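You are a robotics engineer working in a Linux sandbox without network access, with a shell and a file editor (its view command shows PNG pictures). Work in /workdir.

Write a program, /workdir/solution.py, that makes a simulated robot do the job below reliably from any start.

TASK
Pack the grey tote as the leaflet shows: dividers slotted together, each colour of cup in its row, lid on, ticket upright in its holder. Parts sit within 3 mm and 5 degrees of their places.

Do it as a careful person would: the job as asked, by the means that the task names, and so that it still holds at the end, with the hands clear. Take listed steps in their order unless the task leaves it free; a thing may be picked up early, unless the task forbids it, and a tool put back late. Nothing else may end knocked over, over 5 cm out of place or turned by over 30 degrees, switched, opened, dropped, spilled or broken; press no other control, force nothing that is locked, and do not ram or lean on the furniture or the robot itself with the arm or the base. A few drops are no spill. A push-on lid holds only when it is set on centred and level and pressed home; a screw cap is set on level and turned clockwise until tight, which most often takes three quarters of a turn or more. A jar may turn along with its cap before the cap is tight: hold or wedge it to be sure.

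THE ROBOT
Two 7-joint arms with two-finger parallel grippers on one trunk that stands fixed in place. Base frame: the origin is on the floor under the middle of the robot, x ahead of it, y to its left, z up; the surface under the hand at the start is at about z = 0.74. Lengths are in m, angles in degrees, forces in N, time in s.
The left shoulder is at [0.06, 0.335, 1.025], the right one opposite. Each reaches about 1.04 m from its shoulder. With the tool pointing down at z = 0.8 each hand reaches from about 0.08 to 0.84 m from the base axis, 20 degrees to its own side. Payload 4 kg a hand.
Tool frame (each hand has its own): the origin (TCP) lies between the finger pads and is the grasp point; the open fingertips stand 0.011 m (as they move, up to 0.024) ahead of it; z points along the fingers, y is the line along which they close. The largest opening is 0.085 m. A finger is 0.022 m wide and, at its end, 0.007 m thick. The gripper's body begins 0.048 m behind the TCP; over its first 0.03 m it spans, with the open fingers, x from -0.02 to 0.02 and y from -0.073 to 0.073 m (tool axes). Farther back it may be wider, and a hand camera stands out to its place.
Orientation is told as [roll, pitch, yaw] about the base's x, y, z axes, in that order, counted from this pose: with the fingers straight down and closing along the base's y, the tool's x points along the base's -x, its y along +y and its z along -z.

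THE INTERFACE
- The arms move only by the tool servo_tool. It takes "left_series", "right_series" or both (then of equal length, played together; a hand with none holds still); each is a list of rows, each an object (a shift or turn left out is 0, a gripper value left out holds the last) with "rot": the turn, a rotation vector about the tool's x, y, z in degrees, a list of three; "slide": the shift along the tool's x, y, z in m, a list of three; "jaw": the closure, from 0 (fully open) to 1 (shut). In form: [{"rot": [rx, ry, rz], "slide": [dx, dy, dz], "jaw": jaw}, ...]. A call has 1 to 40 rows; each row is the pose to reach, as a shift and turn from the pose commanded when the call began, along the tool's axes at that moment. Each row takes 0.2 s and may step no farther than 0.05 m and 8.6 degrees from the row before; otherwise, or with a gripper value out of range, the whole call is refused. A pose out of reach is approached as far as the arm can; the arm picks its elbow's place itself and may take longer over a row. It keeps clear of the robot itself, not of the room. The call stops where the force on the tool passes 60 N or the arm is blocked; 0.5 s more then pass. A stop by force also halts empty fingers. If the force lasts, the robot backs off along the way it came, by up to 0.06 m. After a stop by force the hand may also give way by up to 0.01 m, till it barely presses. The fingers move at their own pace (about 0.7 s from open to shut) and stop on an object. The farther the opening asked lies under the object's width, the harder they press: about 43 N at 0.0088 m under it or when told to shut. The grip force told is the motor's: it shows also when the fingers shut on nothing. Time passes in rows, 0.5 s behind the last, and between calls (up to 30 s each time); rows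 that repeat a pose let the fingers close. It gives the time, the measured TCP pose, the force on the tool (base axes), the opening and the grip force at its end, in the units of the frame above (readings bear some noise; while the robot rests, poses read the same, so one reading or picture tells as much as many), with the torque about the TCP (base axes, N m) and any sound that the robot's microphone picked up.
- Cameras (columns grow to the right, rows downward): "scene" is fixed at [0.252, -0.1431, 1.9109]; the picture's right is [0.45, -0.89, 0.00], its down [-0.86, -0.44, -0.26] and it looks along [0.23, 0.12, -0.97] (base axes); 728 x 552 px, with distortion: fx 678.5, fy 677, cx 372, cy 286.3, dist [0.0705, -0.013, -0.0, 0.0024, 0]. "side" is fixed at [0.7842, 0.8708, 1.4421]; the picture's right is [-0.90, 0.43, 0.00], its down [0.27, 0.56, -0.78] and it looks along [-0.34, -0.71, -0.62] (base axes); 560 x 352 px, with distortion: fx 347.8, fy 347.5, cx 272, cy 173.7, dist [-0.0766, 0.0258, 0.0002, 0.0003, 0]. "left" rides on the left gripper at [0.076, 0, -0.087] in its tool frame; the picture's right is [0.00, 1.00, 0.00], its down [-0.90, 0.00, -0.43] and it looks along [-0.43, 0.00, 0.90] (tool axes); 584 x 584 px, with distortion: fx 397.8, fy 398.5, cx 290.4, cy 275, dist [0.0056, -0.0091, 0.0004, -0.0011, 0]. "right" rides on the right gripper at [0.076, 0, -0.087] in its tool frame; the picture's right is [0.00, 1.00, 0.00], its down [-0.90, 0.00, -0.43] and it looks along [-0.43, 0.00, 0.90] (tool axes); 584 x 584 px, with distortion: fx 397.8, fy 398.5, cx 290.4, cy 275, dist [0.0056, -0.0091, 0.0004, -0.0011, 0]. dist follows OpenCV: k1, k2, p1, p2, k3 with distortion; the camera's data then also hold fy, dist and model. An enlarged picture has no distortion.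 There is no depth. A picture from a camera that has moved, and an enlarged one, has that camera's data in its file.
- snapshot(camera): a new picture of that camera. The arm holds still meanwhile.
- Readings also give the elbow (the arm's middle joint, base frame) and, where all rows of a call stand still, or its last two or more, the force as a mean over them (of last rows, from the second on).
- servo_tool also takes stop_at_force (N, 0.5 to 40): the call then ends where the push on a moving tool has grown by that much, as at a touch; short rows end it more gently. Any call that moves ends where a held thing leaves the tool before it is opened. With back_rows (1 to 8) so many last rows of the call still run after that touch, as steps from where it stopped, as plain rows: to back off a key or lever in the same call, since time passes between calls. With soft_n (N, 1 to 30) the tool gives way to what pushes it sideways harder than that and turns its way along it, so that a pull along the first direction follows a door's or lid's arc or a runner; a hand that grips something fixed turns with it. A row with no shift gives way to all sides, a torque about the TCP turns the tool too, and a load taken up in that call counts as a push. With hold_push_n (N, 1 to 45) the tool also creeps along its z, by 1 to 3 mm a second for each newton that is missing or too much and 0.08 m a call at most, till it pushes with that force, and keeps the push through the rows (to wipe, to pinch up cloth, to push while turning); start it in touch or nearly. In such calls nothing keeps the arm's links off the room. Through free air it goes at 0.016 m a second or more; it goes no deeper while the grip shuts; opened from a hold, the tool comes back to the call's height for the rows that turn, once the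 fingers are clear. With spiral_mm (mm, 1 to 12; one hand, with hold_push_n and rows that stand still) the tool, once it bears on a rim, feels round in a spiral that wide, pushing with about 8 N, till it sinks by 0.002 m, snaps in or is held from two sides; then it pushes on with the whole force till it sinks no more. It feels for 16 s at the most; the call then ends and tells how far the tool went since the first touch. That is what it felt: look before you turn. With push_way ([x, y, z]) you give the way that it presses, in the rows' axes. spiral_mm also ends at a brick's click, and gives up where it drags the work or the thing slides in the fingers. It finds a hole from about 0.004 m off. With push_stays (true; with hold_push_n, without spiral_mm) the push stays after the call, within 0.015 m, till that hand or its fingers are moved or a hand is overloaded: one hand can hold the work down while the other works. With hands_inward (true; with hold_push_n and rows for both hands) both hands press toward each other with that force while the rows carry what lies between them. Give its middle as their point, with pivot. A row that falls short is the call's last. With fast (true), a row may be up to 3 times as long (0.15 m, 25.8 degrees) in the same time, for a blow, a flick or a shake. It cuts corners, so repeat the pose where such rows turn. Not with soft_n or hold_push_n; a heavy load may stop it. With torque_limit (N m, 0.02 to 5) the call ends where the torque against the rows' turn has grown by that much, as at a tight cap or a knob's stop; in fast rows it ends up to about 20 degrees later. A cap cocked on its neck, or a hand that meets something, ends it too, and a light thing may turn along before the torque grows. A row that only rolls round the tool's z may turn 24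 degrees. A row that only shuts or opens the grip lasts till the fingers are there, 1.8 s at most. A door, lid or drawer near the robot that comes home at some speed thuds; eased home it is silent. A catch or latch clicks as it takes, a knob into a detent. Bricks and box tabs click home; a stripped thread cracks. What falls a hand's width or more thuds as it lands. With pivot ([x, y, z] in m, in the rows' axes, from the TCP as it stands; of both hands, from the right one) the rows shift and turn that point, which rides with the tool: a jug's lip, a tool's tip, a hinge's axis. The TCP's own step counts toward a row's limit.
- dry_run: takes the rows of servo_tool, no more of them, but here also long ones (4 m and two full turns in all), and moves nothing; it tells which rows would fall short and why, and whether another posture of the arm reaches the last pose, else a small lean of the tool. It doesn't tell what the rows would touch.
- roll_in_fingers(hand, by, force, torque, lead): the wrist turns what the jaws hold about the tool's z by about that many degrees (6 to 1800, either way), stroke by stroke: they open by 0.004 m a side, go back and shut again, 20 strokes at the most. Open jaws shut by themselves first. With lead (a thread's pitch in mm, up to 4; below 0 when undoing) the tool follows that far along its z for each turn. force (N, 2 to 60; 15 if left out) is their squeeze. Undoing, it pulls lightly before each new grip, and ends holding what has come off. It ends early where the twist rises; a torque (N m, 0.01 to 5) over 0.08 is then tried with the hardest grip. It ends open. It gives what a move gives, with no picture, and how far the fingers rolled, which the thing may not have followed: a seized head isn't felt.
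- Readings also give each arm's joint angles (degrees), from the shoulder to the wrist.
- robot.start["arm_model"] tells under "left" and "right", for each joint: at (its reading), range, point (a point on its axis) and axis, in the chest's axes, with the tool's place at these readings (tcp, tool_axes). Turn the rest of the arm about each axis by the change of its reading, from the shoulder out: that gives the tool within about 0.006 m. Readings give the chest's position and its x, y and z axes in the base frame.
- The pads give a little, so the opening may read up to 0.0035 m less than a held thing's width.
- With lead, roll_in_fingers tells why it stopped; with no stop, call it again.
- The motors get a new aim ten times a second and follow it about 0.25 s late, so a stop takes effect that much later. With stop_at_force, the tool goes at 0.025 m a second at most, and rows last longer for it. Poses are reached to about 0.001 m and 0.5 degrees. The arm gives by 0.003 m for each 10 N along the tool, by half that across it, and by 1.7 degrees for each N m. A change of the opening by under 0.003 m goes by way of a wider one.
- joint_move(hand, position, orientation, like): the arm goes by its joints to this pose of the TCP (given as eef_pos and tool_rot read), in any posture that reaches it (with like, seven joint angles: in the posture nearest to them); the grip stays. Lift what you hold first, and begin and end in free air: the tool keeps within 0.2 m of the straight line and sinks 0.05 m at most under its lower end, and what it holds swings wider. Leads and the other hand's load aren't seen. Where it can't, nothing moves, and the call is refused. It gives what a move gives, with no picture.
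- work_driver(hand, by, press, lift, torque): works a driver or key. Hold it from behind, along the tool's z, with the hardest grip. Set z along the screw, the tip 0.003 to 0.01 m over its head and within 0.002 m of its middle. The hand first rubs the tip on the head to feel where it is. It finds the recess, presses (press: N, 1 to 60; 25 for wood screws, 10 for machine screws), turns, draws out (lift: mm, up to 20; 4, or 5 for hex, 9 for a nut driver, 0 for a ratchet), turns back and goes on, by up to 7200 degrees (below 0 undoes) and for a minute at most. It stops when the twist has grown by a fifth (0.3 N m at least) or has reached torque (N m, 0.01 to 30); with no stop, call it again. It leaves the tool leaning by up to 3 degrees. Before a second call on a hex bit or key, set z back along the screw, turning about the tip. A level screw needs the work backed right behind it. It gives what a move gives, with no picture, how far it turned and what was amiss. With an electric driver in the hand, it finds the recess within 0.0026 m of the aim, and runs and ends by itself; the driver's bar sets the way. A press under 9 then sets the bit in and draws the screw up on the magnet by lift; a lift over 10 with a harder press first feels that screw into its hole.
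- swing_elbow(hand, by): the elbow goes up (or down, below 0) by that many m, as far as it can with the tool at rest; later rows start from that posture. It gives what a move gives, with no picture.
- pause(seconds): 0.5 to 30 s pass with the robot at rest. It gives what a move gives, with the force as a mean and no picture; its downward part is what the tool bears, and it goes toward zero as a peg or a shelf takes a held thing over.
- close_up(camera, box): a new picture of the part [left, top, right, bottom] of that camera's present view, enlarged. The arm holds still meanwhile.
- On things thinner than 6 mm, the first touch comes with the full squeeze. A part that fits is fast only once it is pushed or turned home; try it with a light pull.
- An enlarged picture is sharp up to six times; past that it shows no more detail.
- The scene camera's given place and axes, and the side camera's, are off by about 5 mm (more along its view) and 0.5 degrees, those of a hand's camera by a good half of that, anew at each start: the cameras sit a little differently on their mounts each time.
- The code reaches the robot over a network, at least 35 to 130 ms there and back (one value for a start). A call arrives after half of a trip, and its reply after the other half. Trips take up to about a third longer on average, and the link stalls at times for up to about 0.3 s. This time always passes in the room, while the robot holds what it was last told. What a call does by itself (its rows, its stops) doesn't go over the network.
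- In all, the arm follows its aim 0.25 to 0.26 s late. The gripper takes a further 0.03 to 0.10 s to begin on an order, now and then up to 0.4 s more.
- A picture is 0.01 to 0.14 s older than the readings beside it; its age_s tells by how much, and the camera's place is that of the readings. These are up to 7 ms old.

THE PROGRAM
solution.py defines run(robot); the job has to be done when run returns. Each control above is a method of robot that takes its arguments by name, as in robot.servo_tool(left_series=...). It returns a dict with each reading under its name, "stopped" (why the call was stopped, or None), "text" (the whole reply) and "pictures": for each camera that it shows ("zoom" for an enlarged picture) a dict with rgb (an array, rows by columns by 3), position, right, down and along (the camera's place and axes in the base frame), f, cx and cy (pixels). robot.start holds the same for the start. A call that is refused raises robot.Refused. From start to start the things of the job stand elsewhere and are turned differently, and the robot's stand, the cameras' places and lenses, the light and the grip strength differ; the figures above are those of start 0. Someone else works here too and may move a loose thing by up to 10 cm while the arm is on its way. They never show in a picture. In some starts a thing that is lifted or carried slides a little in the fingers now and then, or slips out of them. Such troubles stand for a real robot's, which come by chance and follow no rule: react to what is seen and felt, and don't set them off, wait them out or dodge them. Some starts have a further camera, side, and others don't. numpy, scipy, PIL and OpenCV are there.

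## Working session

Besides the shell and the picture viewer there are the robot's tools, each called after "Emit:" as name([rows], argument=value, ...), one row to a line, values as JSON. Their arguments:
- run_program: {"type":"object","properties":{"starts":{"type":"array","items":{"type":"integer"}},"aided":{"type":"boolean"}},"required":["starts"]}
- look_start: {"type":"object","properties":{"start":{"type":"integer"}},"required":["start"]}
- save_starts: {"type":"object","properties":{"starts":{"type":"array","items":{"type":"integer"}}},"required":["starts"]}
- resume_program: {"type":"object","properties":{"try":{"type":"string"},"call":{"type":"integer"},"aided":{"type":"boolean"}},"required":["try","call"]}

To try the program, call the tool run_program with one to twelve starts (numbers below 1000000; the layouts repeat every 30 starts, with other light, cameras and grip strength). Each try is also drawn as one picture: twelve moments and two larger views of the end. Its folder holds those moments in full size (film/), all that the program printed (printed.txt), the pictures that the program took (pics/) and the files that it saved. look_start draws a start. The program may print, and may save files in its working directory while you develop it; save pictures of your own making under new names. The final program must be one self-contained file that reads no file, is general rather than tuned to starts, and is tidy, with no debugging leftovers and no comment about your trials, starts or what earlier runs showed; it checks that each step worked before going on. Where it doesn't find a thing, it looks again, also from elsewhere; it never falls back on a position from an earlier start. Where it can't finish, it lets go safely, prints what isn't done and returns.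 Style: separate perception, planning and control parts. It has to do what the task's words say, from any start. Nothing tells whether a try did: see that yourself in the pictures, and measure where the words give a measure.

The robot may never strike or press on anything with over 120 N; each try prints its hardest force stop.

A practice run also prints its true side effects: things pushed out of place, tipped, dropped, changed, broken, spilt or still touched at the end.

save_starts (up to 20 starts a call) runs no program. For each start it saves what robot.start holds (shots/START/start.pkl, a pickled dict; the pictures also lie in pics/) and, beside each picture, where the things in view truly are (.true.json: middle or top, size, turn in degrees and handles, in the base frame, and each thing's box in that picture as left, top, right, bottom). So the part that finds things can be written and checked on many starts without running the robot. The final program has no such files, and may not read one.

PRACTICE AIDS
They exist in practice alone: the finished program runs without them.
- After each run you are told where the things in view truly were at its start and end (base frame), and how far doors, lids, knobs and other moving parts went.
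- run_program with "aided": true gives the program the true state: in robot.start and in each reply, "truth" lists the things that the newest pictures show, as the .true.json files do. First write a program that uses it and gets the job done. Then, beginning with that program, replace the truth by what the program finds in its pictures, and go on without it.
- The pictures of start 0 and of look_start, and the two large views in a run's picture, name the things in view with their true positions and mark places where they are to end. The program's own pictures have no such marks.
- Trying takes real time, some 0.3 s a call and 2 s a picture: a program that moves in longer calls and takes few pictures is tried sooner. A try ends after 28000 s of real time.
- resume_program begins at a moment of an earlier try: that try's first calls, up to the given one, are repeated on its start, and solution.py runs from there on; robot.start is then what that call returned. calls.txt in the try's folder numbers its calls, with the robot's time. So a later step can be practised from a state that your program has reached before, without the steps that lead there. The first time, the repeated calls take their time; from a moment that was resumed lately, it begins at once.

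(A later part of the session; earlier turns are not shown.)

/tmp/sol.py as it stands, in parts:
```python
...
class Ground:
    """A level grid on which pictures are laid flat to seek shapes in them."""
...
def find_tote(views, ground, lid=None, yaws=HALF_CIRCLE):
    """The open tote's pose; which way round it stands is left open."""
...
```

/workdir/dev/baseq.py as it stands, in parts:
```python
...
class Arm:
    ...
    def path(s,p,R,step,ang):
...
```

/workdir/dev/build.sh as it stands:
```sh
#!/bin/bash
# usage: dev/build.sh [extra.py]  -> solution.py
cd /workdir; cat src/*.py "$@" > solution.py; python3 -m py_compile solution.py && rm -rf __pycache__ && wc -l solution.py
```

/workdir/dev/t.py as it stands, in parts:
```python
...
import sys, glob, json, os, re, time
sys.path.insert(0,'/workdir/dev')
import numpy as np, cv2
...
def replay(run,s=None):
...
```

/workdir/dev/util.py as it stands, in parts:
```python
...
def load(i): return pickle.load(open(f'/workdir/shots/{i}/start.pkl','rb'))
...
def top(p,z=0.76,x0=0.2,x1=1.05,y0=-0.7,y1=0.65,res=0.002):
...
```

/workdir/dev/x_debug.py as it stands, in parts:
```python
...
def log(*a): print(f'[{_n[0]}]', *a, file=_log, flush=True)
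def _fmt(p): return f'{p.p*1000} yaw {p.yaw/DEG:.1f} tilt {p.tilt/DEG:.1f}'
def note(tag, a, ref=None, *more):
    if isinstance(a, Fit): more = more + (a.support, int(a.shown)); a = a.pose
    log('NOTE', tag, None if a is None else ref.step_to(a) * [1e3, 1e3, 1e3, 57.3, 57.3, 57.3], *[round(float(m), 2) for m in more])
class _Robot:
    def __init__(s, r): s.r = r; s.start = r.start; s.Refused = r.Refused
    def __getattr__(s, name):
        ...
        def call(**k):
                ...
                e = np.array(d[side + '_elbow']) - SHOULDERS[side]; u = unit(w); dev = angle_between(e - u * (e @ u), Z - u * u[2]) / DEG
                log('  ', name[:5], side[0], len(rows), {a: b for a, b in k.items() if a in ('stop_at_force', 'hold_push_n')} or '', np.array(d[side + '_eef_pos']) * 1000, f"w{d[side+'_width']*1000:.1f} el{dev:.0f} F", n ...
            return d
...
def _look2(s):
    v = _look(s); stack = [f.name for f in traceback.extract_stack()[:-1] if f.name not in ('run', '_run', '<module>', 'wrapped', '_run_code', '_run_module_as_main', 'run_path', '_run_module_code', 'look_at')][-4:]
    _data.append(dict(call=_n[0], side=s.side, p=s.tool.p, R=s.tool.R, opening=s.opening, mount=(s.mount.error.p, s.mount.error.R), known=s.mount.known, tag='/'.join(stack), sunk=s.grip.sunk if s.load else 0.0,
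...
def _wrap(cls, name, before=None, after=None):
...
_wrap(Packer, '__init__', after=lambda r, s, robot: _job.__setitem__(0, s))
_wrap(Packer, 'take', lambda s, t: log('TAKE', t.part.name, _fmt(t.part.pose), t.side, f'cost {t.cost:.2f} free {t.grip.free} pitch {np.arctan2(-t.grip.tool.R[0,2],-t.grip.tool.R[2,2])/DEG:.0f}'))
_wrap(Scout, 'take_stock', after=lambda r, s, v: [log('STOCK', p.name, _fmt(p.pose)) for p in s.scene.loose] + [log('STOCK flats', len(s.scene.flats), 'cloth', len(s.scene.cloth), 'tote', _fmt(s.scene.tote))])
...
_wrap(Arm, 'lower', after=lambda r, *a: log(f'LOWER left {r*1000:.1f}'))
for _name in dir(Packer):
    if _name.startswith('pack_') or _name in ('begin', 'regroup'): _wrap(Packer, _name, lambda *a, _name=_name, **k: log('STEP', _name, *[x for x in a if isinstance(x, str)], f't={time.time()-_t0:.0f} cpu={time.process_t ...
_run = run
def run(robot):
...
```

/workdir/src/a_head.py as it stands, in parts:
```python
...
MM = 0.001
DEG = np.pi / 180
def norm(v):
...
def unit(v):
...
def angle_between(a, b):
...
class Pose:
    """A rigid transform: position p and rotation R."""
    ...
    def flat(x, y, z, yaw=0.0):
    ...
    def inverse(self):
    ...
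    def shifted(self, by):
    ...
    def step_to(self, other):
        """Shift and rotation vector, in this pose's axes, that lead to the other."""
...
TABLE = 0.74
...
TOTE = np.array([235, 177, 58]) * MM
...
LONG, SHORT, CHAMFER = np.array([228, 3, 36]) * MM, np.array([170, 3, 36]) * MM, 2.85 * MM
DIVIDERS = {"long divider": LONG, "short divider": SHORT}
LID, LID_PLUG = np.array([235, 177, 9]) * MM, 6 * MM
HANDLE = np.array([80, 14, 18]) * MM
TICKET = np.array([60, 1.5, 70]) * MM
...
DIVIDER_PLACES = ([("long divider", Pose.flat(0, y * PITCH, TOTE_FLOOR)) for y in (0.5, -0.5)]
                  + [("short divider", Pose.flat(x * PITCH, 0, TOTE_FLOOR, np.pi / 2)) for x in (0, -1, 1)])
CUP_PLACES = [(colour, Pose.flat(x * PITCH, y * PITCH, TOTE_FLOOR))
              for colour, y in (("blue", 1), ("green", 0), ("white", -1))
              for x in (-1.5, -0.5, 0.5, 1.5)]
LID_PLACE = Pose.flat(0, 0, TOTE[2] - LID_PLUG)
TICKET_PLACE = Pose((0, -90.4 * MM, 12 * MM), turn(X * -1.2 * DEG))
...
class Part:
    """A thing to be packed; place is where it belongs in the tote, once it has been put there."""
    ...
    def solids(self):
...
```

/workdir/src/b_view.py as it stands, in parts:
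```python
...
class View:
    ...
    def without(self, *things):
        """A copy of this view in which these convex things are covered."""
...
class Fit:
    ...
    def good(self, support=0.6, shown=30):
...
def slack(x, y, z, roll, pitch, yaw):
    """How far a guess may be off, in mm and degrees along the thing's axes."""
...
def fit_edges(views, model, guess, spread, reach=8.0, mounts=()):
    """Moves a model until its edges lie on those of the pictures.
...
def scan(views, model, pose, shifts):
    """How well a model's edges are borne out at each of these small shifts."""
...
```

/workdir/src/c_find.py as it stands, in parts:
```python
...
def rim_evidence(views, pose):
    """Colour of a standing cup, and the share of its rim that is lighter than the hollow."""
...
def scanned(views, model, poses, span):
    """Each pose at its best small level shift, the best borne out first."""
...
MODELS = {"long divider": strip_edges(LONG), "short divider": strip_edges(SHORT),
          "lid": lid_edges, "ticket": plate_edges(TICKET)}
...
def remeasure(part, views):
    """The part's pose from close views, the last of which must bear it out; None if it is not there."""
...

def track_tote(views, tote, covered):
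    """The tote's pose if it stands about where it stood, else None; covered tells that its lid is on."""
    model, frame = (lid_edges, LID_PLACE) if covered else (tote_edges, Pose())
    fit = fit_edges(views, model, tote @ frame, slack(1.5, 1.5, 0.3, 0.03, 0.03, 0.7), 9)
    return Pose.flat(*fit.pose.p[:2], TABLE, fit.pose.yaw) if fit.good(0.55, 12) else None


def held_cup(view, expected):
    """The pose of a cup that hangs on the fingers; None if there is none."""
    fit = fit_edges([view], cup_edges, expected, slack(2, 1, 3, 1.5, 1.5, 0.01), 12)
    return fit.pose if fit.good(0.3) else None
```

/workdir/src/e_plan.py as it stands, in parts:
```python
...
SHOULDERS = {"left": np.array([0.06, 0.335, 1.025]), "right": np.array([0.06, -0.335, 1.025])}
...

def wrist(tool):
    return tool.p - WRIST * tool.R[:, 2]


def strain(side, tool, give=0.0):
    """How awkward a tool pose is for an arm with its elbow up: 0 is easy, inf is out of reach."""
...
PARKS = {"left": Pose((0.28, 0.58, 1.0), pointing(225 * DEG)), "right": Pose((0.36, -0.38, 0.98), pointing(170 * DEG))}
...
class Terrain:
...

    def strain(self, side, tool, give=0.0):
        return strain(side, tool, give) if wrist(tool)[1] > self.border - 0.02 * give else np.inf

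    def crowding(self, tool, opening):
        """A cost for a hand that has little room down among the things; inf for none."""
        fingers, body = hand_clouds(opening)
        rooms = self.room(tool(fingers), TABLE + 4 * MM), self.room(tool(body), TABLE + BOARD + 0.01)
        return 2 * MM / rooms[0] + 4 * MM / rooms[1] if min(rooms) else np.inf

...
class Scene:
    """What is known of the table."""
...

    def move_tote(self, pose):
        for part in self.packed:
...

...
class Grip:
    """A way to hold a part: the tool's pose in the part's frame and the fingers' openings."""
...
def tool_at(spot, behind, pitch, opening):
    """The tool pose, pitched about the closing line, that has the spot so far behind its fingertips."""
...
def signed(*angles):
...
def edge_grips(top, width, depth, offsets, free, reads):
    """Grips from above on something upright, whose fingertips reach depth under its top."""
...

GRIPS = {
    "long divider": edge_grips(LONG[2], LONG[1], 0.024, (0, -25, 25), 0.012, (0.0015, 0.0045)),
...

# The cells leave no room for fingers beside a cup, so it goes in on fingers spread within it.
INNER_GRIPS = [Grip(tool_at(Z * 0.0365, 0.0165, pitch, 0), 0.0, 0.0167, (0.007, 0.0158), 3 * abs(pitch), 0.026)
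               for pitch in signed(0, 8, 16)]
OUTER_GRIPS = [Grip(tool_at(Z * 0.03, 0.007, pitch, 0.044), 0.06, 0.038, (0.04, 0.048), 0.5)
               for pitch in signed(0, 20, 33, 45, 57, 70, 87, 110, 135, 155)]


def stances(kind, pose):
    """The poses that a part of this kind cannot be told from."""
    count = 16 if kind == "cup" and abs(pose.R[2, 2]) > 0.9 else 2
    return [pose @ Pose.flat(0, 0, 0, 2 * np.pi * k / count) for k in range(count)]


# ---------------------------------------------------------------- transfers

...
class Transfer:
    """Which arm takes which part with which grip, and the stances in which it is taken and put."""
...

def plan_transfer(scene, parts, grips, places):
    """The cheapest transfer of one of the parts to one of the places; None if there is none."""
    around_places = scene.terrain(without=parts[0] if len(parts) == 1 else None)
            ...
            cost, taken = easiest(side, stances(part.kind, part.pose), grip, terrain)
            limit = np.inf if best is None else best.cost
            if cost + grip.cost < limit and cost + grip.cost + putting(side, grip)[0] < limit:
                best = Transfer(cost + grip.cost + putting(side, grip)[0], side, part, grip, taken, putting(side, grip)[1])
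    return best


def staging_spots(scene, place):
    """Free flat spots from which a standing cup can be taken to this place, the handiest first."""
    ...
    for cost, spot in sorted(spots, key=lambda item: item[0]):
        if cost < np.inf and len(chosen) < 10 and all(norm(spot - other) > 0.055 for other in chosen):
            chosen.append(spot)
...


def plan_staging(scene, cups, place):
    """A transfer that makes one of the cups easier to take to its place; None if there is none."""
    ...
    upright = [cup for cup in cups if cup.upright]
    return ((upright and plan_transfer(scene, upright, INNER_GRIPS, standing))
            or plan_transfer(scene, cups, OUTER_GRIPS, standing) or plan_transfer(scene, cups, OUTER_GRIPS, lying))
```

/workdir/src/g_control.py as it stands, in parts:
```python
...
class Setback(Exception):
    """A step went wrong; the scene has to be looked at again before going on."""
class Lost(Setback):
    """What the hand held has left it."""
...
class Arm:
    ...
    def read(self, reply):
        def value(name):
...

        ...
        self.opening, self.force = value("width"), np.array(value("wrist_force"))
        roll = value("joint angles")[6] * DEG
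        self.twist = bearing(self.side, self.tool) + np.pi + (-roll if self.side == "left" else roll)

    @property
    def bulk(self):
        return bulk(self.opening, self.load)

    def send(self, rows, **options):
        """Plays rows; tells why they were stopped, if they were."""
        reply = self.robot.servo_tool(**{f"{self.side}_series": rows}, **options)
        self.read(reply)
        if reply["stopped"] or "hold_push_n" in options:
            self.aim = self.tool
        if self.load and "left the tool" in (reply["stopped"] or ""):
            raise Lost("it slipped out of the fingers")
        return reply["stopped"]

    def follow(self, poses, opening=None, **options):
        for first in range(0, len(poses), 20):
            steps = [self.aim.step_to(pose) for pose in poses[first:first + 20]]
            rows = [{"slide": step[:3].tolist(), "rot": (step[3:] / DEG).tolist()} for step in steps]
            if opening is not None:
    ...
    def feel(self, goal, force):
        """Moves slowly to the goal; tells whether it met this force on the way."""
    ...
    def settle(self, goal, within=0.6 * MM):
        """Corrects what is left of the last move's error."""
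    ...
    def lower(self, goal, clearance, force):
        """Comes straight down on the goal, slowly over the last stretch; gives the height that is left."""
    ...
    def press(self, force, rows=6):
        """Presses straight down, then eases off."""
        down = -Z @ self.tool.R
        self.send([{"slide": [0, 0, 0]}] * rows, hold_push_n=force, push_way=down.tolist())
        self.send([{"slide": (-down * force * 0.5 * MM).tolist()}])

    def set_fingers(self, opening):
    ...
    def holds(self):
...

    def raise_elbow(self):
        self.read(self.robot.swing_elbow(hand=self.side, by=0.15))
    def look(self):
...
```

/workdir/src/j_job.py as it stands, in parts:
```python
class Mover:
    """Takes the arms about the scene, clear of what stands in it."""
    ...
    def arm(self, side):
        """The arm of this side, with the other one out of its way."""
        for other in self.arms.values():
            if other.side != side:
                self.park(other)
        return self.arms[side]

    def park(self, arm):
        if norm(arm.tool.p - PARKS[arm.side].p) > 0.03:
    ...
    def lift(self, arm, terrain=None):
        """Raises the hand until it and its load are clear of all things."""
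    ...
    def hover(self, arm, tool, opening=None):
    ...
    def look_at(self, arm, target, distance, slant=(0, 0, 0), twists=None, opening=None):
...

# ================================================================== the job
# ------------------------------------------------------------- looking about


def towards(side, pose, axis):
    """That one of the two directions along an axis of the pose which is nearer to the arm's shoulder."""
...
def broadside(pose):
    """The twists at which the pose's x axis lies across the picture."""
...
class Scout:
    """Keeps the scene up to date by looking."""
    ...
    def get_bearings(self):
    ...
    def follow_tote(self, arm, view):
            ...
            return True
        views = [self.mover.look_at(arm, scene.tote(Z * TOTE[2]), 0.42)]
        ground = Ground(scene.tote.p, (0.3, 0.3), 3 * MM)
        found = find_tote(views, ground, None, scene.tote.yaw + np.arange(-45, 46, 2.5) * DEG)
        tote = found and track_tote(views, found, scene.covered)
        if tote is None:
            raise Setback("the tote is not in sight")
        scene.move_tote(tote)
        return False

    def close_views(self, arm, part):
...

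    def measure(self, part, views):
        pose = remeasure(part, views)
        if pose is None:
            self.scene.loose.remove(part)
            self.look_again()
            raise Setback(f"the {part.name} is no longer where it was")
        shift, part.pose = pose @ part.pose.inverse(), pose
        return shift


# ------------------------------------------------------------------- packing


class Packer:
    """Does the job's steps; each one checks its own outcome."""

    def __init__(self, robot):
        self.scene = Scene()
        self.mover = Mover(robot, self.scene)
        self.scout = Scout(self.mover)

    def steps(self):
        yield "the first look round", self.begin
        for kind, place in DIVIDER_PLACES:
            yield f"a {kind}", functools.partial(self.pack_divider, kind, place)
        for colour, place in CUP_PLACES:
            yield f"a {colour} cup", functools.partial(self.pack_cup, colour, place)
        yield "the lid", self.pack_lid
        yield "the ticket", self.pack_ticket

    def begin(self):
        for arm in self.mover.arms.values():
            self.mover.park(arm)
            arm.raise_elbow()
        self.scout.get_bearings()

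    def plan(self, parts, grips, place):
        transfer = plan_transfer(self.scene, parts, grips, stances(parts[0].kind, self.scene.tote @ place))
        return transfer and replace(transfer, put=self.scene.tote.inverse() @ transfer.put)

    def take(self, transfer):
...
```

```bash
cd /workdir && python3 - <<'E'
p='src/c_find.py'; s=open(p).read()
s=s[:s.index('def track_tote')]+'''def track_tote(views, tote, covered):
    """The tote's pose if it stands about where it stood, else None; covered tells that its lid is on."""
    model, frame = (lid_edges, LID_PLACE) if covered else (tote_edges, Pose())
    fit = fit_edges(views, model, tote @ frame, slack(1.5, 1.5, 0.3, 0.03, 0.03, 0.7), 9)
    return Pose.flat(*fit.pose.p[:2], TABLE, fit.pose.yaw) if fit.good(0.55, 12) else None


def ticket_top_edges(view, pose):
    edges = MODELS["ticket"](view, pose)
    return edges[edges[:, 0, 2] > 0.028]


def find_packed(part, views, place):
    """The pose of a part that should be at this place in the tote; None if it is not there."""
    if part.kind == "cup":
        guess = scanned(views, cup_rim_edges, [place], 0.006)[0]
        fit = fit_edges(views, cup_rim_edges, guess, slack(5, 5, 0.01, 0.01, 0.01, 0.01), 4)
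        colour, evidence = rim_evidence(views, fit.pose)
        return fit.pose if colour == part.colour and evidence * fit.support ** 0.5 > 0.45 else None
    if part.kind in DIVIDERS:
        rises = Z * np.arange(-2, 30, 0.5)[:, None] * MM
        scores = scan(views, MODELS[part.kind], place, rises) - rises[:, 2]
        fit = fit_edges(views, MODELS[part.kind], place.shifted(rises[scores.argmax()]), slack(0.3, 0.2, 3, 0.1, 2, 0.1), 5)
    else:
        model = lid_edges if part.kind == "lid" else ticket_top_edges
        fit = fit_edges(views, model, place, slack(3, 3, 4, 3, 3, 3), 10)
    return fit.pose if fit.good(0.5) else None


def held_cup(view, expected):
    """The pose of a cup that hangs on the fingers; None if there is none."""
    fit = fit_edges([view], cup_edges, expected, slack(2, 1, 3, 1.5, 1.5, 0.01), 12)
    return fit.pose if fit.good(0.3) else None
'''
open(p,'w').write(s)

p='src/e_plan.py'; s=open(p).read()
s=s.replace('''    def strain(self, side, tool, give=0.0):
        return strain(side, tool, give) if wrist(tool)[1] > self.border - 0.02 * give else np.inf
''','''    def strain(self, side, tool, give=0.0):
        """An arm's strain, raised where its hand comes near the parked one."""
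        parked = PARKS["right" if side == "left" else "left"].p
        apart = min(norm((point - parked)[:2]) for point in (tool.p, wrist(tool)))
        if wrist(tool)[1] < self.border - 0.02 * give or apart < 0.28 - 0.03 * give:
            return np.inf
        return strain(side, tool, give) + 3 * max(0, 0.45 - apart)
''')
s=s.replace('''    def move_tote(self, pose):''','''    def occupant(self, place):
        return next((part for part in self.packed if part.place is place), None)

    def add(self, part):
        (self.packed if part.place else self.loose).append(part)

    def remove(self, part):
        (self.packed if part.place else self.loose).remove(part)

    def seated(self, part, within):
        """Whether a packed part's middle lies within this distance of its place, and it stands straight."""
        meant = replace(part, pose=self.tote @ part.place)
        return norm(part.middle - meant.middle) < within and norm(meant.pose.step_to(part.pose)[3:]) < 3.5 * DEG

    def move_tote(self, pose):''')
s=s.replace('''def plan_transfer(scene, parts, grips, places):
    """The cheapest transfer of one of the parts to one of the places; None if there is none."""''','''def plan_transfer(scene, parts, grips, places, failed):
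    """The cheapest transfer of one of the parts to one of the places; None if there is none.

    The failed transfers make their like dearer.
    """''')
s=s.replace('''            limit = np.inf if best is None else best.cost
            if cost + grip.cost < limit and cost + grip.cost + putting(side, grip)[0] < limit:
                best = Transfer(cost + grip.cost + putting(side, grip)[0], side, part, grip, taken, putting(side, grip)[1])
''','''            cost += grip.cost + sum(0.3 * (old.side == side) + 0.3 * (old.grip is grip) + 0.5
                                    for old in failed if norm(old.part.middle - part.middle) < 0.02)
            limit = np.inf if best is None else best.cost
            if cost < limit and cost + putting(side, grip)[0] < limit:
                best = Transfer(cost + putting(side, grip)[0], side, part, grip, taken, putting(side, grip)[1])
''')
s=s.replace('def plan_staging(scene, cups, place):','def plan_staging(scene, cups, place, failed):')
s=s.replace('''    return ((upright and plan_transfer(scene, upright, INNER_GRIPS, standing))
            or plan_transfer(scene, cups, OUTER_GRIPS, standing) or plan_transfer(scene, cups, OUTER_GRIPS, lying))''','''    return ((upright and plan_transfer(scene, upright, INNER_GRIPS, standing, failed))
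            or plan_transfer(scene, cups, OUTER_GRIPS, standing, failed)
            or plan_transfer(scene, cups, OUTER_GRIPS, lying, failed))''')
open(p,'w').write(s)

p='src/g_control.py'; s=open(p).read()
s=s.replace('''        roll = value("joint angles")[6] * DEG
''','''        self.elbow = np.array(value("elbow"))
        roll = value("joint angles")[6] * DEG
''')
s=s.replace('''    @property
    def bulk(self):''','''    @property
    def sag(self):
        """How far the elbow has swung away from straight up, about the line from shoulder to wrist."""
        way = unit(wrist(self.tool) - SHOULDERS[self.side])
        return angle_between(np.cross(way, self.elbow - SHOULDERS[self.side]), np.cross(way, Z))

    @property
    def bulk(self):''')
s=s.replace('''        for first in range(0, len(poses), 20):
            steps = [self.aim.step_to(pose) for pose in poses[first:first + 20]]
''','''        for first in range(0, len(poses), 16):
            if len(poses) > 9 and self.sag > 20 * DEG:
                self.raise_elbow()
            steps = [self.aim.step_to(pose) for pose in poses[first:first + 16]]
''')
s=s.replace('''        """Presses straight down, then eases off."""
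        down = -Z @ self.tool.R
        self.send([{"slide": [0, 0, 0]}] * rows, hold_push_n=force, push_way=down.tolist())
        self.send([{"slide": (-down * force * 0.5 * MM).tolist()}])
''','''        """Presses straight down, then eases off; gives the height reached."""
        down = -Z @ self.tool.R
        self.send([{"slide": [0, 0, 0]}] * rows, hold_push_n=force, push_way=down.tolist())
        reached = self.tool.p[2]
        self.send([{"slide": (-down * force * 0.5 * MM).tolist()}])
        return reached
''')
s=s.replace('''        if self.load and "left the tool" in (reply["stopped"] or ""):
            raise Lost("it slipped out of the fingers")''','''        if self.load and "left the tool" in (reply["stopped"] or ""):
            raise Lost(f"the {self.load.name} slipped out of the fingers")''')
s=s.replace('''    def raise_elbow(self):''','''    def check_hold(self):
        if not self.holds():
            raise Lost(f"the {self.load.name} is not in the fingers")

    def raise_elbow(self):''')
open(p,'w').write(s)

p='src/j_job.py'; s=open(p).read()
i=s.index('# ================================================================== the job')
open('src/g_control.py','a').write(s[:i].rstrip()+'\n')
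s='\n\n'+s[i:]
i=s.index('    def measure(self, part, views):')
s=s[:i]+'''    def measure(self, part, views):
        """Updates the part's pose from close views; gives the shift from its old pose."""
        pose = remeasure(part, views)
        if pose is None:
            self.scene.remove(part)
            self.look_again()
            raise Setback(f"the {part.name} is no longer where it was")
        shift, part.pose = pose @ part.pose.inverse(), pose
        return shift

    def inspect(self, part):
        """Measures a packed part against the tote; forgets it if it is not in its place."""
        arm = self.mover.arm_at(self.scene.tote.p)
        if part.kind in DIVIDERS:
            slant = 0.9 * towards(arm.side, part.pose, Y)
            views = [self.mover.look_at(arm, part.middle, 0.3, slant, broadside(part.pose))]
        elif part.kind != "cup":
            views = self.close_views(arm, part)
        elif norm((arm.tool.p - part.middle)[:2]) < 0.015:
            views = [arm.look()]
        else:
            views = [self.mover.look_at(arm, part.middle, 0.22)]
        self.follow_tote(arm, views[-1])
        pose = find_packed(part, views, self.scene.tote @ part.place)
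        if pose is None:
            self.scene.remove(part)
            self.look_again()
            raise Setback(f"the {part.name} is not in its place")
        part.pose = pose

    def survey_cups(self):
        """Measures all packed cups from high over the tote; gives those that it cannot make out."""
        scene, arm = self.scene, self.mover.arm_at(self.scene.tote.p)
        views = [self.mover.look_at(arm, scene.tote((x, 0, TOTE[2])), 0.27, twists=broadside(scene.tote))
                 for x in (-0.04, 0.04)]
        self.follow_tote(arm, views[-1])
        scene.move_tote(track_tote(views, scene.tote, False) or scene.tote)
        unseen = []
        for cup in [part for part in scene.packed if part.kind == "cup"]:
            pose = find_packed(cup, views, scene.tote @ cup.place)
            cup.pose = pose or cup.pose
            unseen += [] if pose else [cup]
        return unseen


# ------------------------------------------------------------------- packing

NEAR, NEAR_ENOUGH = 2 * MM, 2.5 * MM


class Packer:
    """Does the job's steps; each one checks its own outcome."""

    def __init__(self, robot):
        self.scene = Scene()
        self.mover = Mover(robot, self.scene)
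        self.scout = Scout(self.mover)
        self.errand, self.bound_for, self.failed = None, None, []

    def steps(self):
        yield "the first look round", self.begin
        for kind, place in DIVIDER_PLACES:
            yield f"a {kind}", functools.partial(self.pack, kind, place, self.slot_divider)
        for colour, place in CUP_PLACES:
            yield f"a {colour} cup", functools.partial(self.pack, f"{colour} cup", place, self.stand_cup)
        yield "the check of the cups", self.check_cups
        yield "the lid", functools.partial(self.pack, "lid", LID_PLACE, self.put_lid_on)
        yield "the ticket", functools.partial(self.pack, "ticket", TICKET_PLACE, self.slide_ticket_in)

    def begin(self):
        for arm in self.mover.arms.values():
            self.mover.park(arm)
            arm.raise_elbow()
        self.scout.get_bearings()

    def pack(self, name, place, put_in):
        """Sees to it that a part of this name sits in this place; one that sits badly is put in anew."""
        for within in (NEAR, NEAR, NEAR_ENOUGH):
            if self.sits(place, within):
                return
            self.fill(name, place, put_in)
        if not self.sits(place, NEAR_ENOUGH):
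            raise Setback(f"the {name} does not come to sit in its place")

    def fill(self, name, place, put_in):
        transfer = self.choose(name, place)
        arm = self.take(transfer, place)
        put_in(arm, transfer.put)
        self.release(arm, place)

    def sits(self, place, within):
        part = self.scene.occupant(place)
        if part is None:
            return False
        self.scout.inspect(part)
        if part.kind in DIVIDERS and not self.scene.seated(part, within):
            self.tamp(part)
        return self.scene.seated(part, within)

    def check_cups(self):
        unseen = self.scout.survey_cups()
        for colour, place in CUP_PLACES:
            cup = self.scene.occupant(place)
            if cup is None or cup in unseen or not self.scene.seated(cup, NEAR_ENOUGH):
                self.pack(f"{colour} cup", place, self.stand_cup)

    def choose(self, name, place):
        """Plans the transfer to a place, with put in the tote's frame; brings a cup within reach first."""
        for _ in range(5):
            occupant, goal = self.scene.occupant(place), self.scene.tote @ place
            parts = [occupant] if occupant else self.scout.parts(name)
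            kind, standing = parts[0].kind, [part for part in parts if part.upright]
            transfer = standing and plan_transfer(self.scene, standing, GRIPS[kind], stances(kind, goal), self.failed)
            if transfer:
                return replace(transfer, put=self.scene.tote.inverse() @ transfer.put)
            transfer = kind == "cup" and plan_staging(self.scene, parts, goal, self.failed)
            if not transfer:
                break
            self.set_down(self.take(transfer), transfer.put)
        self.scout.look_again()
        raise Setback(f"no arm can bring a {name} to its place")

    # ---- taking and leaving

    def take(self, transfer, place=None):
        """Measures a part from close by, grips it and lifts it clear."""
        self.errand, self.bound_for = transfer, place
        arm, part, grip = self.mover.arm(transfer.side), transfer.part, transfer.grip
        views = self.scout.close_views(arm, part)
        if views:
            transfer.taken = self.scout.measure(part, views) @ transfer.taken
        self.mover.hover(arm, transfer.taken @ grip.tool, grip.free)
        transfer.taken = self.scout.measure(part, views + [arm.look()]) @ transfer.taken
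        goal = transfer.taken @ grip.tool
        clearance = np.concatenate(part.solids)[:, 2].max() + 6 * MM - goal(bulk(grip.free))[:, 2].min()
        if arm.lower(goal, clearance, 6) > 3 * MM:
            raise Setback(f"the fingers met something on their way to the {part.name}")
        arm.settle(goal)
        arm.grip = grip
        arm.set_fingers(grip.hold)
        if not arm.holds():
            raise Setback(f"the fingers missed the {part.name}")
        self.scene.remove(part)
        arm.load = Part(part.kind, grip.tool.inverse(), part.colour)
        self.mover.lift(arm)
        arm.check_hold()
        return arm

    def release(self, arm, place=None):
        """Lets go of the load and lifts the hand."""
        self.scene.add(replace(arm.load, pose=arm.tool @ arm.load.pose, place=place))
        arm.load = self.errand = None
        self.free(arm)

    def free(self, arm):
        grip, arm.grip = arm.grip, None
        if grip is not None:
            arm.set_fingers(grip.free)
        self.mover.lift(arm)

    def set_down(self, arm, pose, place=None):
        """Leaves the load at this pose, feeling for the gap where it has to go between pegs."""
        goal = pose @ arm.grip.tool
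        self.mover.hover(arm, goal)
        arm.check_hold()
        for aside in (0, 1, -1) if arm.load.kind != "cup" else (0,):
            if arm.lower(goal.shifted((pose.R[:, 1] * aside - 1.5 * Z) * MM), 0.025, 4) < 9 * MM:
                break
        self.release(arm, place)

    def bring(self, arm, put):
        """Brings the load over its place in the tote, which is measured from there; gives the last view."""
        for _ in range(3):
            self.mover.hover(arm, self.scene.tote @ put @ arm.grip.tool)
            arm.check_hold()
            view = arm.look()
            if self.scout.follow_tote(arm, view.without(arm.tool(arm.load.solids[0]))):
                return view
        raise Setback("the tote does not stay in place")

    # ---- putting each kind of part in

    def slot_divider(self, arm, put):
        for along in (0, 0, 1.5, -1.5, 3, -3):
            self.bring(arm, put)
            goal = self.scene.tote @ put @ Pose((along * MM, 0, -2 * MM)) @ arm.grip.tool
            if arm.lower(goal, TOTE[2] + 8 * MM, 15) < 14 * MM:
                arm.press(15)
                return
        raise Setback(f"the {arm.load.name} does not go in")

    def tamp(self, divider):
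        """Presses a divider home with the shut fingertips, and takes its height from them."""
        grip = replace(TAMPER, tool=Pose(Z * LONG[2]) @ TAMPER.tool)
        stance = self.scene.tote @ divider.place
        transfer = plan_transfer(self.scene, [replace(divider, pose=stance)], [grip], [stance], ())
        if transfer:
            arm, goal = self.mover.arm(transfer.side), transfer.taken @ grip.tool
            self.mover.hover(arm, goal, 0.0)
            arm.lower(goal.shifted(-Z * 2 * MM), 0.035, 8)
            divider.pose = stance.shifted(Z * (arm.press(20, 12) - goal.p[2]))
            self.mover.lift(arm)

    def stand_cup(self, arm, put):
        view = self.bring(arm, put)
        expected = arm.tool @ arm.load.pose
        seen = held_cup(view, expected)
        if seen is None:
            raise Lost(f"the {arm.load.name} is not on the fingers")
        foot = arm.tool.R.T @ (seen(Z * 0.01) - expected(Z * 0.01))
        goal = (self.scene.tote @ put @ arm.grip.tool @ Pose(-foot)).shifted(Z * MM)
        if arm.lower(goal, TOTE[2] + 3 * MM, 4) > 8 * MM:
            raise Setback(f"the {arm.load.name} does not go in")
        arm.settle(Pose((*goal.p[:2], arm.tool.p[2]), goal.R))

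    def put_lid_on(self, arm, put):
        goal = self.scene.tote @ put @ arm.grip.tool
        self.mover.hover(arm, goal)
        arm.check_hold()
        arm.lower(goal.shifted(-Z * 3 * MM), 0.02, 15)
        arm.press(25)

    def slide_ticket_in(self, arm, put):
        for along in np.array([0, 2.5, -2.5, 5, -5]) * MM:
            self.bring(arm, put)
            goal = self.scene.tote @ Pose(X * along) @ put @ arm.grip.tool
            if arm.lower(goal.shifted(self.scene.tote.R @ (0, -1.2 * MM, 0.014)), 0.045, 4) < 4 * MM:
                arm.feel(goal.shifted(-Z * MM), 5)
                return
        raise Setback("the ticket does not go in")

    # ---- after a setback

    def regroup(self, trouble):
        """Empties the hands: what they still hold goes back to where it came from."""
        errand, self.errand = self.errand, None
        if errand and not isinstance(trouble, Lost):
            self.failed.append(errand)
        for arm in self.mover.arms.values():
            if arm.load and arm.holds() and not isinstance(trouble, Lost):
                self.mover.lift(arm)
                self.set_down(arm, errand.taken, errand.part.place)
            elif arm.load:
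                self.write_off(arm, errand)
            self.free(arm)

    def write_off(self, arm, errand):
        """Notes where a lost part has most likely come down."""
        spot, arm.load = (arm.tool @ arm.load.pose).p, None
        self.free(arm)
        if norm((spot - errand.taken.p)[:2]) < 0.03:
            self.scene.add(errand.part)
        elif self.bound_for and norm((spot - self.scene.tote(self.bound_for.p))[:2]) < 0.02:
            self.scene.add(replace(errand.part, pose=self.scene.tote @ self.bound_for, place=self.bound_for))
        else:
            self.scout.look_again()

    def attempt(self, name, step):
        """Tries a step until it works or has failed too often; tells whether it worked."""
        self.failed = []
        for _ in range(6):
            try:
                step()
                return True
            except Setback as trouble:
                print(f"{name}: {trouble}")
                self.recover(trouble)
        return False

    def recover(self, trouble):
        try:
            self.regroup(trouble)
        except Setback as more:
            print(f"while recovering: {more}")
            for arm in self.mover.arms.values():
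                if arm.load and arm.holds():
                    arm.feel(Pose((*arm.tool.p[:2], TABLE), arm.tool.R), 3)
                arm.load = None
                self.free(arm)

    def withdraw(self):
        for arm in self.mover.arms.values():
            try:
                self.mover.park(arm)
            except Setback as trouble:
                print(f"parking: {trouble}")


def run(robot):
    packer = Packer(robot)
    steps = list(packer.steps())
    while steps and packer.attempt(*steps[0]):
        steps.pop(0)
    packer.withdraw()
    print("Not done: " + ", ".join(name for name, _ in steps) if steps else "The tote is packed.")
'''
open(p,'w').write(s)

p='src/g_control.py'; s=open(p).read()
s=s.replace('''    def park(self, arm):''','''    def arm_at(self, spot):
        """The arm whose hand is nearest to this spot, with the other one out of its way."""
        return self.arm(min(self.arms, key=lambda side: norm((self.arms[side].tool.p - spot)[:2])))

    def park(self, arm):''')
open(p,'w').write(s)

p='src/e_plan.py'; s=open(p).read()
i=s.index('GRIPS = {'); j=s.index('def stances')
s=s[:i]+'''# The cells leave no room for fingers beside a cup, so it goes in on fingers spread within it.
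INNER_GRIPS = [Grip(tool_at(Z * 0.0365, 0.0165, pitch, 0), 0.0, 0.0167, (0.007, 0.0158), 3 * abs(pitch), 0.026)
               for pitch in signed(0, 8, 16)]
OUTER_GRIPS = [Grip(tool_at(Z * 0.03, 0.007, pitch, 0.044), 0.06, 0.038, (0.04, 0.048), 0.5)
               for pitch in signed(0, 20, 33, 45, 57, 70, 87, 110, 135, 155)]
GRIPS = {
    "long divider": edge_grips(LONG[2], LONG[1], 0.024, (0, -25, 25), 0.012, (0.0015, 0.0045)),
    "short divider": edge_grips(SHORT[2], SHORT[1], 0.024, (0,), 0.012, (0.0015, 0.0045)),
    "cup": INNER_GRIPS,
    "lid": edge_grips(LID[2] + HANDLE[2], HANDLE[1], 0.0145, (0, -15, 15), 0.034, (0.011, 0.016)),
    "ticket": edge_grips(TICKET[2], TICKET[1], 0.016, (0,), 0.014, (0.0005, 0.003))}


'''+s[j:]
s=s.replace('''def staging_spots(''','''def plan_tamping(scene, divider):
    """The arm and tool pose with which shut fingertips rest across a divider that is home; None if there is none."""
    terrain, options = scene.terrain(), []
    for side, turns, pitch in itertools.product(SHOULDERS, (1, 3), signed(0, 15)):
        tool = (scene.tote @ divider.place @ Pose.flat(0.014 * (divider.kind == "long divider"), 0, LONG[2], turns * np.pi / 2)
                @ tool_at(0 * Z, 0, 0, 0))
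        options.append((terrain.strain(side, tool.shifted(Z * 0.05)), side, tool))
    cost, side, tool = min(options, key=lambda option: option[0])
    return (side, tool) if cost < np.inf else None


def staging_spots(''')
open(p,'w').write(s)
E
grep -n "def plan_tamping" -A 12 src/e_plan.py | head -3
```

```text
355:def plan_tamping(scene, divider):
356-    """The arm and tool pose with which shut fingertips rest across a divider that is home; None if there is none."""
357-    terrain, options = scene.terrain(), []
```

```bash
cd /workdir && python3 - <<'E'
p='src/e_plan.py'; s=open(p).read()
i=s.index('def plan_tamping'); j=s.index('def staging_spots(')
s=s[:i]+s[j:]
s=s.replace('''

def stances(kind, pose):''','''# Not grips, but shut fingertips that rest across a divider's top.
TAMPERS = [Grip(Pose.flat(0, 0, LONG[2], np.pi / 2) @ tool_at(0 * Z, 0, pitch, 0), 0.0, 0.0, (), abs(pitch))
           for pitch in signed(0, 10, 20)]


def stances(kind, pose):''')
open(p,'w').write(s)
p='src/j_job.py'; s=open(p).read()
i=s.index('    def tamp(self'); j=s.index('    def stand_cup')
s=s[:i]+'''    def tamp(self, divider):
        """Presses a divider home with the shut fingertips, and takes its height from them."""
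        transfer = plan_transfer(self.scene, [divider], TAMPERS, stances(divider.kind, divider.pose), ())
        if transfer:
            arm, home = self.mover.arm(transfer.side), self.scene.tote @ divider.place
            goal = Pose.flat(*home.p, transfer.taken.yaw) @ transfer.grip.tool
            self.mover.hover(arm, goal, 0.0)
            arm.lower(goal.shifted(-Z * 2 * MM), 0.035, 8)
            divider.pose = home.shifted(Z * (arm.press(20, 12) - goal.p[2]))
            self.mover.lift(arm)

'''+s[j:]
open(p,'w').write(s)

p='dev/x_debug.py'; s=open(p).read()
i=s.index('def note('); j=s.index('class _Robot')
s=s[:i]+'''_K = np.array([1e3, 1e3, 1e3, 57.3, 57.3, 57.3])
_fp = find_packed
def find_packed(part, views, place):
    r = _fp(part, views, place); log('PACKED', part.name, r and place.step_to(r) * _K); return r
_hc = held_cup
def held_cup(view, expected):
    r = _hc(view, expected); log('HELD', r and expected.step_to(r) * _K); return r
'''+s[j:]
s=s.replace("""'SOUND ' + str(d['sound']) if d.get('sound') else '')""","""' '.join('SOUND ' + l[:90] for l in d['text'].split('\\n') if any(w in l.lower() for w in ('sound', 'click', 'thud', 'heard'))))""")
s=s.replace("if f.name not in ('run', '_run', '<module>', 'wrapped', '_run_code', '_run_module_as_main', 'run_path', '_run_module_code', 'look_at')][-4:]","if f.name not in ('run', '_run', '<module>', 'wrapped', '_run_code', '_run_module_as_main', 'run_path', '_run_module_code', 'look_at', 'attempt', 'main', 'serve') and 'solution' in f.filename][-4:]")
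s=s.replace("_wrap(Packer, 'take', lambda s, t: log(","_wrap(Packer, 'take', lambda s, t, *a: log(")
i=s.index('for _name in dir(Packer)'); j=s.index('_run = run')
s=s[:i]+'''_wrap(Packer, 'attempt', lambda s, name, step: log('STEP', name, f't={time.time()-_t0:.0f} cpu={time.process_time():.0f}'))
_wrap(Packer, 'regroup', lambda s, t: log('REGROUP', t))
_wrap(Packer, 'tamp', after=lambda r, s, d: log('TAMP', _fmt(d.pose)))
_wrap(Arm, 'press', after=lambda r, *a: log(f'PRESS {r*1000:.1f}'))
'''+s[j:]
open(p,'w').write(s)
E
dev/build.sh dev/x_debug.py; python3 -m pyflakes solution.py 2>/dev/null | head; cat > /tmp/a.py <<'E'
import sys; sys.path.insert(0,'/workdir/dev')
from t import *
K=np.array([1e3]*3+[57.3]*3)
for s in (0,4):
  R=replay('015',s)
  for i in range(len(R)):
    v=R[i]
    if v.tag.endswith('pack_divider/look_at'):
        tote=track_tote([v],v.scene.tote,False); p=v.scene.packed[-1]; ref=tote@p.place
        r=find_packed(p,[v],ref); print(s,i,p.kind,r and ref.step_to(r)*K)
        t0=time.time(); tr=plan_transfer(v.scene,[p],TAMPERS,stances(p.kind,p.pose),()); print('   tamp',tr and (tr.side,tr.cost),time.time()-t0)
        tr=plan_transfer(v.scene,[p],GRIPS[p.kind],stances(p.kind,p.pose),()); print('   retake',tr and (tr.side,tr.cost))
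        # absent ones
        for k,q in DIVIDER_PLACES[len(v.scene.packed):]:
            r=find_packed(Part(k,tote@q),[v],tote@q)
            if r: print('   FALSE',k,(tote@q).step_to(r)*K)
    if 'pack_lid' in v.tag or 'pack_ticket' in v.tag:
        if v.scene.packed[-1].kind in v.tag:
            p=v.scene.packed[-1]; ref=v.scene.tote@p.place; r=find_packed(p,[v],ref); print(s,i,p.kind,r and ref.step_to(r)*K)
E
python3 /tmp/a.py
```

```text
1956 solution.py
0 24 long divider [-0.05  0.03 -1.8  -0.01  0.19 -0.  ]
   tamp ('right', 0.42857142857142855) 0.31334567070007324
   retake ('right', np.float64(0.6428571428571428))
0 35 long divider [ 0.01  0.03 -0.42 -0.01 -0.24 -0.  ]
   tamp ('left', 0.42857142857142855) 0.2424921989440918
   retake ('left', np.float64(0.6428571428571428))
0 39 short divider [ 0.08 -0.01 -0.09  0.   -0.4   0.  ]
   tamp ('left', 0.7857142857142857) 0.2341926097869873
   retake ('left', np.float64(1.0))
0 43 short divider [-0.08  0.    0.6   0.   -0.11 -0.  ]
   tamp ('right', 0.7857142857142857) 0.24337530136108398
   retake ('right', np.float64(1.0))
0 47 short divider [-0.08 -0.01 -0.54  0.   -0.42 -0.  ]
   tamp ('left', 0.7857142857142857) 0.2318587303161621
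   retake ('left', np.float64(1.0))
0 91 lid [-1.03  0.93 -0.48  0.21  0.18  0.04]
0 92 lid [-1.17  0.48 -0.16 -0.07  0.16  0.05]
0 97 ticket [-0.14 -0.57 -0.39  0.68  0.77 -0.24]
0 98 ticket [ 1.07 -1.17 -0.36 -0.27 -0.05 -0.  ]
4 22 long divider [-0.05  0.02  1.03 -0.    0.06  0.  ]
   tamp ('right', 0.7776372789702944) 0.21507811546325684
   retake ('right', np.float64(1.1664559184554415))
4 26 long divider [-0.03  0.03  0.53 -0.   -0.17  0.  ]
   tamp ('left', 0.6031043537708615) 0.20838546752929688
   retake ('right', np.float64(0.8350411707087191))
4 30 short divider [ 0.05 -0.02  0.59  0.    0.11 -0.  ]
   tamp ('right', 1.1347801361131515) 0.21508049964904785
   retake ('left', np.float64(1.2617993877991494))
4 35 short divider [ 0.09 -0.   -0.57 -0.    0.26 -0.  ]
   tamp ('right', np.float64(1.2210968848931603)) 0.2177419662475586
   retake ('left', np.float64(1.2617993877991494))
4 48 short divider [ 0.04 -0.    0.69 -0.    0.31  0.  ]
   tamp ('right', 0.9602472109137186) 0.2107851505279541
   retake ('right', np.float64(1.0879044249305383))
```

```bash
cd /workdir && python3 - <<'E'
p='src/j_job.py'; s=open(p).read()
s=s.replace('''        self.follow_tote(arm, views[-1])
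        pose = find_packed(part, views, self.scene.tote @ part.place)
        if pose is None:
            self.scene.remove(part)
            self.look_again()
            raise Setback(f"the {part.name} is not in its place")
        part.pose = pose
''','''        if part.kind != "lid":
            self.follow_tote(arm, views[-1])
        pose = find_packed(part, views, self.scene.tote @ part.place)
        if pose is None:
            self.scene.remove(part)
            self.look_again()
            raise Setback(f"the {part.name} is not in its place")
        if part.kind == "lid" and pose.p[2] - TABLE - LID_PLACE.p[2] < NEAR:
            self.scene.move_tote(Pose.flat(*pose.p[:2], TABLE, pose.yaw))
        part.pose = pose
''')
s=s.replace('''# ------------------------------------------------------------------- packing

NEAR, NEAR_ENOUGH = 2 * MM, 2.5 * MM

''','''# ------------------------------------------------------------------- packing

''')
s=s.replace('''# ------------------------------------------------------------- looking about

''','''
# How far from its place a part may be seen to sit: at first, and when it has been put in anew.
NEAR, NEAR_ENOUGH = 2 * MM, 2.5 * MM

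# ------------------------------------------------------------- looking about

''')
s=s.replace('''    def put_lid_on(self, arm, put):
        goal =''','''    def put_lid_on(self, arm, put):
        """The lid blinds its hand's camera; if it has been on before, the other hand looks for the tote."""
        if self.errand.part.place:
            self.scout.look_at_tote(self.mover.arm(other(arm.side)))
            self.mover.arm(arm.side)
        goal =''')
s=s.replace('''        views = [self.mover.look_at(arm, scene.tote(Z * TOTE[2]), 0.42)]
        ground = Ground(scene.tote.p, (0.3, 0.3), 3 * MM)
        found = find_tote(views, ground, None, scene.tote.yaw + np.arange(-45, 46, 2.5) * DEG)
        tote = found and track_tote(views, found, scene.covered)
        if tote is None:
            raise Setback("the tote is not in sight")
        scene.move_tote(tote)
        return False
''','''        self.look_at_tote(arm)
        return False

    def look_at_tote(self, arm):
        scene = self.scene
        views = [self.mover.look_at(arm, scene.tote(Z * TOTE[2]), 0.36)]
        ground = Ground(scene.tote.p, (0.3, 0.3), 3 * MM)
        found = find_tote(views, ground, None, scene.tote.yaw + np.arange(-45, 46, 2.5) * DEG)
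        tote = found and track_tote(views, found, scene.covered)
        if tote is None:
            raise Setback("the tote is not in sight")
        scene.move_tote(tote)
''')
open(p,'w').write(s)
p='src/e_plan.py'; s=open(p).read()
s=s.replace('''def wrist(tool):''','''def other(side):
    return "right" if side == "left" else "left"


def wrist(tool):''')
s=s.replace('''        parked = PARKS["right" if side == "left" else "left"].p
        apart = min(norm((point - parked)[:2]) for point in (tool.p, wrist(tool)))''','''        apart = min(norm((point - PARKS[other(side)].p)[:2]) for point in (tool.p, wrist(tool)))''')
s=s.replace('''all(norm(spot - other) > 0.055 for other in chosen)''','''all(norm(spot - rival) > 0.055 for rival in chosen)''')
open(p,'w').write(s)
p='src/g_control.py'; s=open(p).read()
s=s.replace('''        for other in self.arms.values():
            if other.side != side:
                self.park(other)
''','''        self.park(self.arms[other(side)])
''')
open(p,'w').write(s)
E
grep -n "\bother\b" src/*.py | grep -v '"""' | cut -c1-150; dev/build.sh dev/x_debug.py
```

```text
src/a_head.py:88:    def __matmul__(self, other):
src/a_head.py:89:        return Pose(self.p + self.R @ other.p, self.R @ other.R)
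src/a_head.py:103:    def step_to(self, other):
src/a_head.py:105:        return np.concatenate([self.local(other.p), turn_vector(self.R.T @ other.R)])
src/b_view.py:64:        other = object.__new__(View)
src/b_view.py:65:        other.__dict__ = dict(self.__dict__, free=self.free.copy())
src/b_view.py:67:            other.cover(points)
src/b_view.py:68:        return other
src/c_find.py:163:        if score > 35 and all((np.abs(other.local(guess.p))[:2] > (0.2, 0.015)).any() for other in tried):
src/e_plan.py:11:def other(side):
src/e_plan.py:133:        apart = min(norm((point - PARKS[other(side)].p)[:2]) for point in (tool.p, wrist(tool)))
src/g_control.py:145:        self.park(self.arms[other(side)])
src/j_job.py:352:            self.scout.look_at_tote(self.mover.arm(other(arm.side)))
1970 solution.py
```

```bash
cd /workdir && sed -i 's/def other(side)/def opposite(side)/; s/\[other(side)\]/[opposite(side)]/; s/arm(other(arm.side))/arm(opposite(arm.side))/' src/*.py && dev/build.sh dev/x_debug.py
```

```text
1970 solution.py
```

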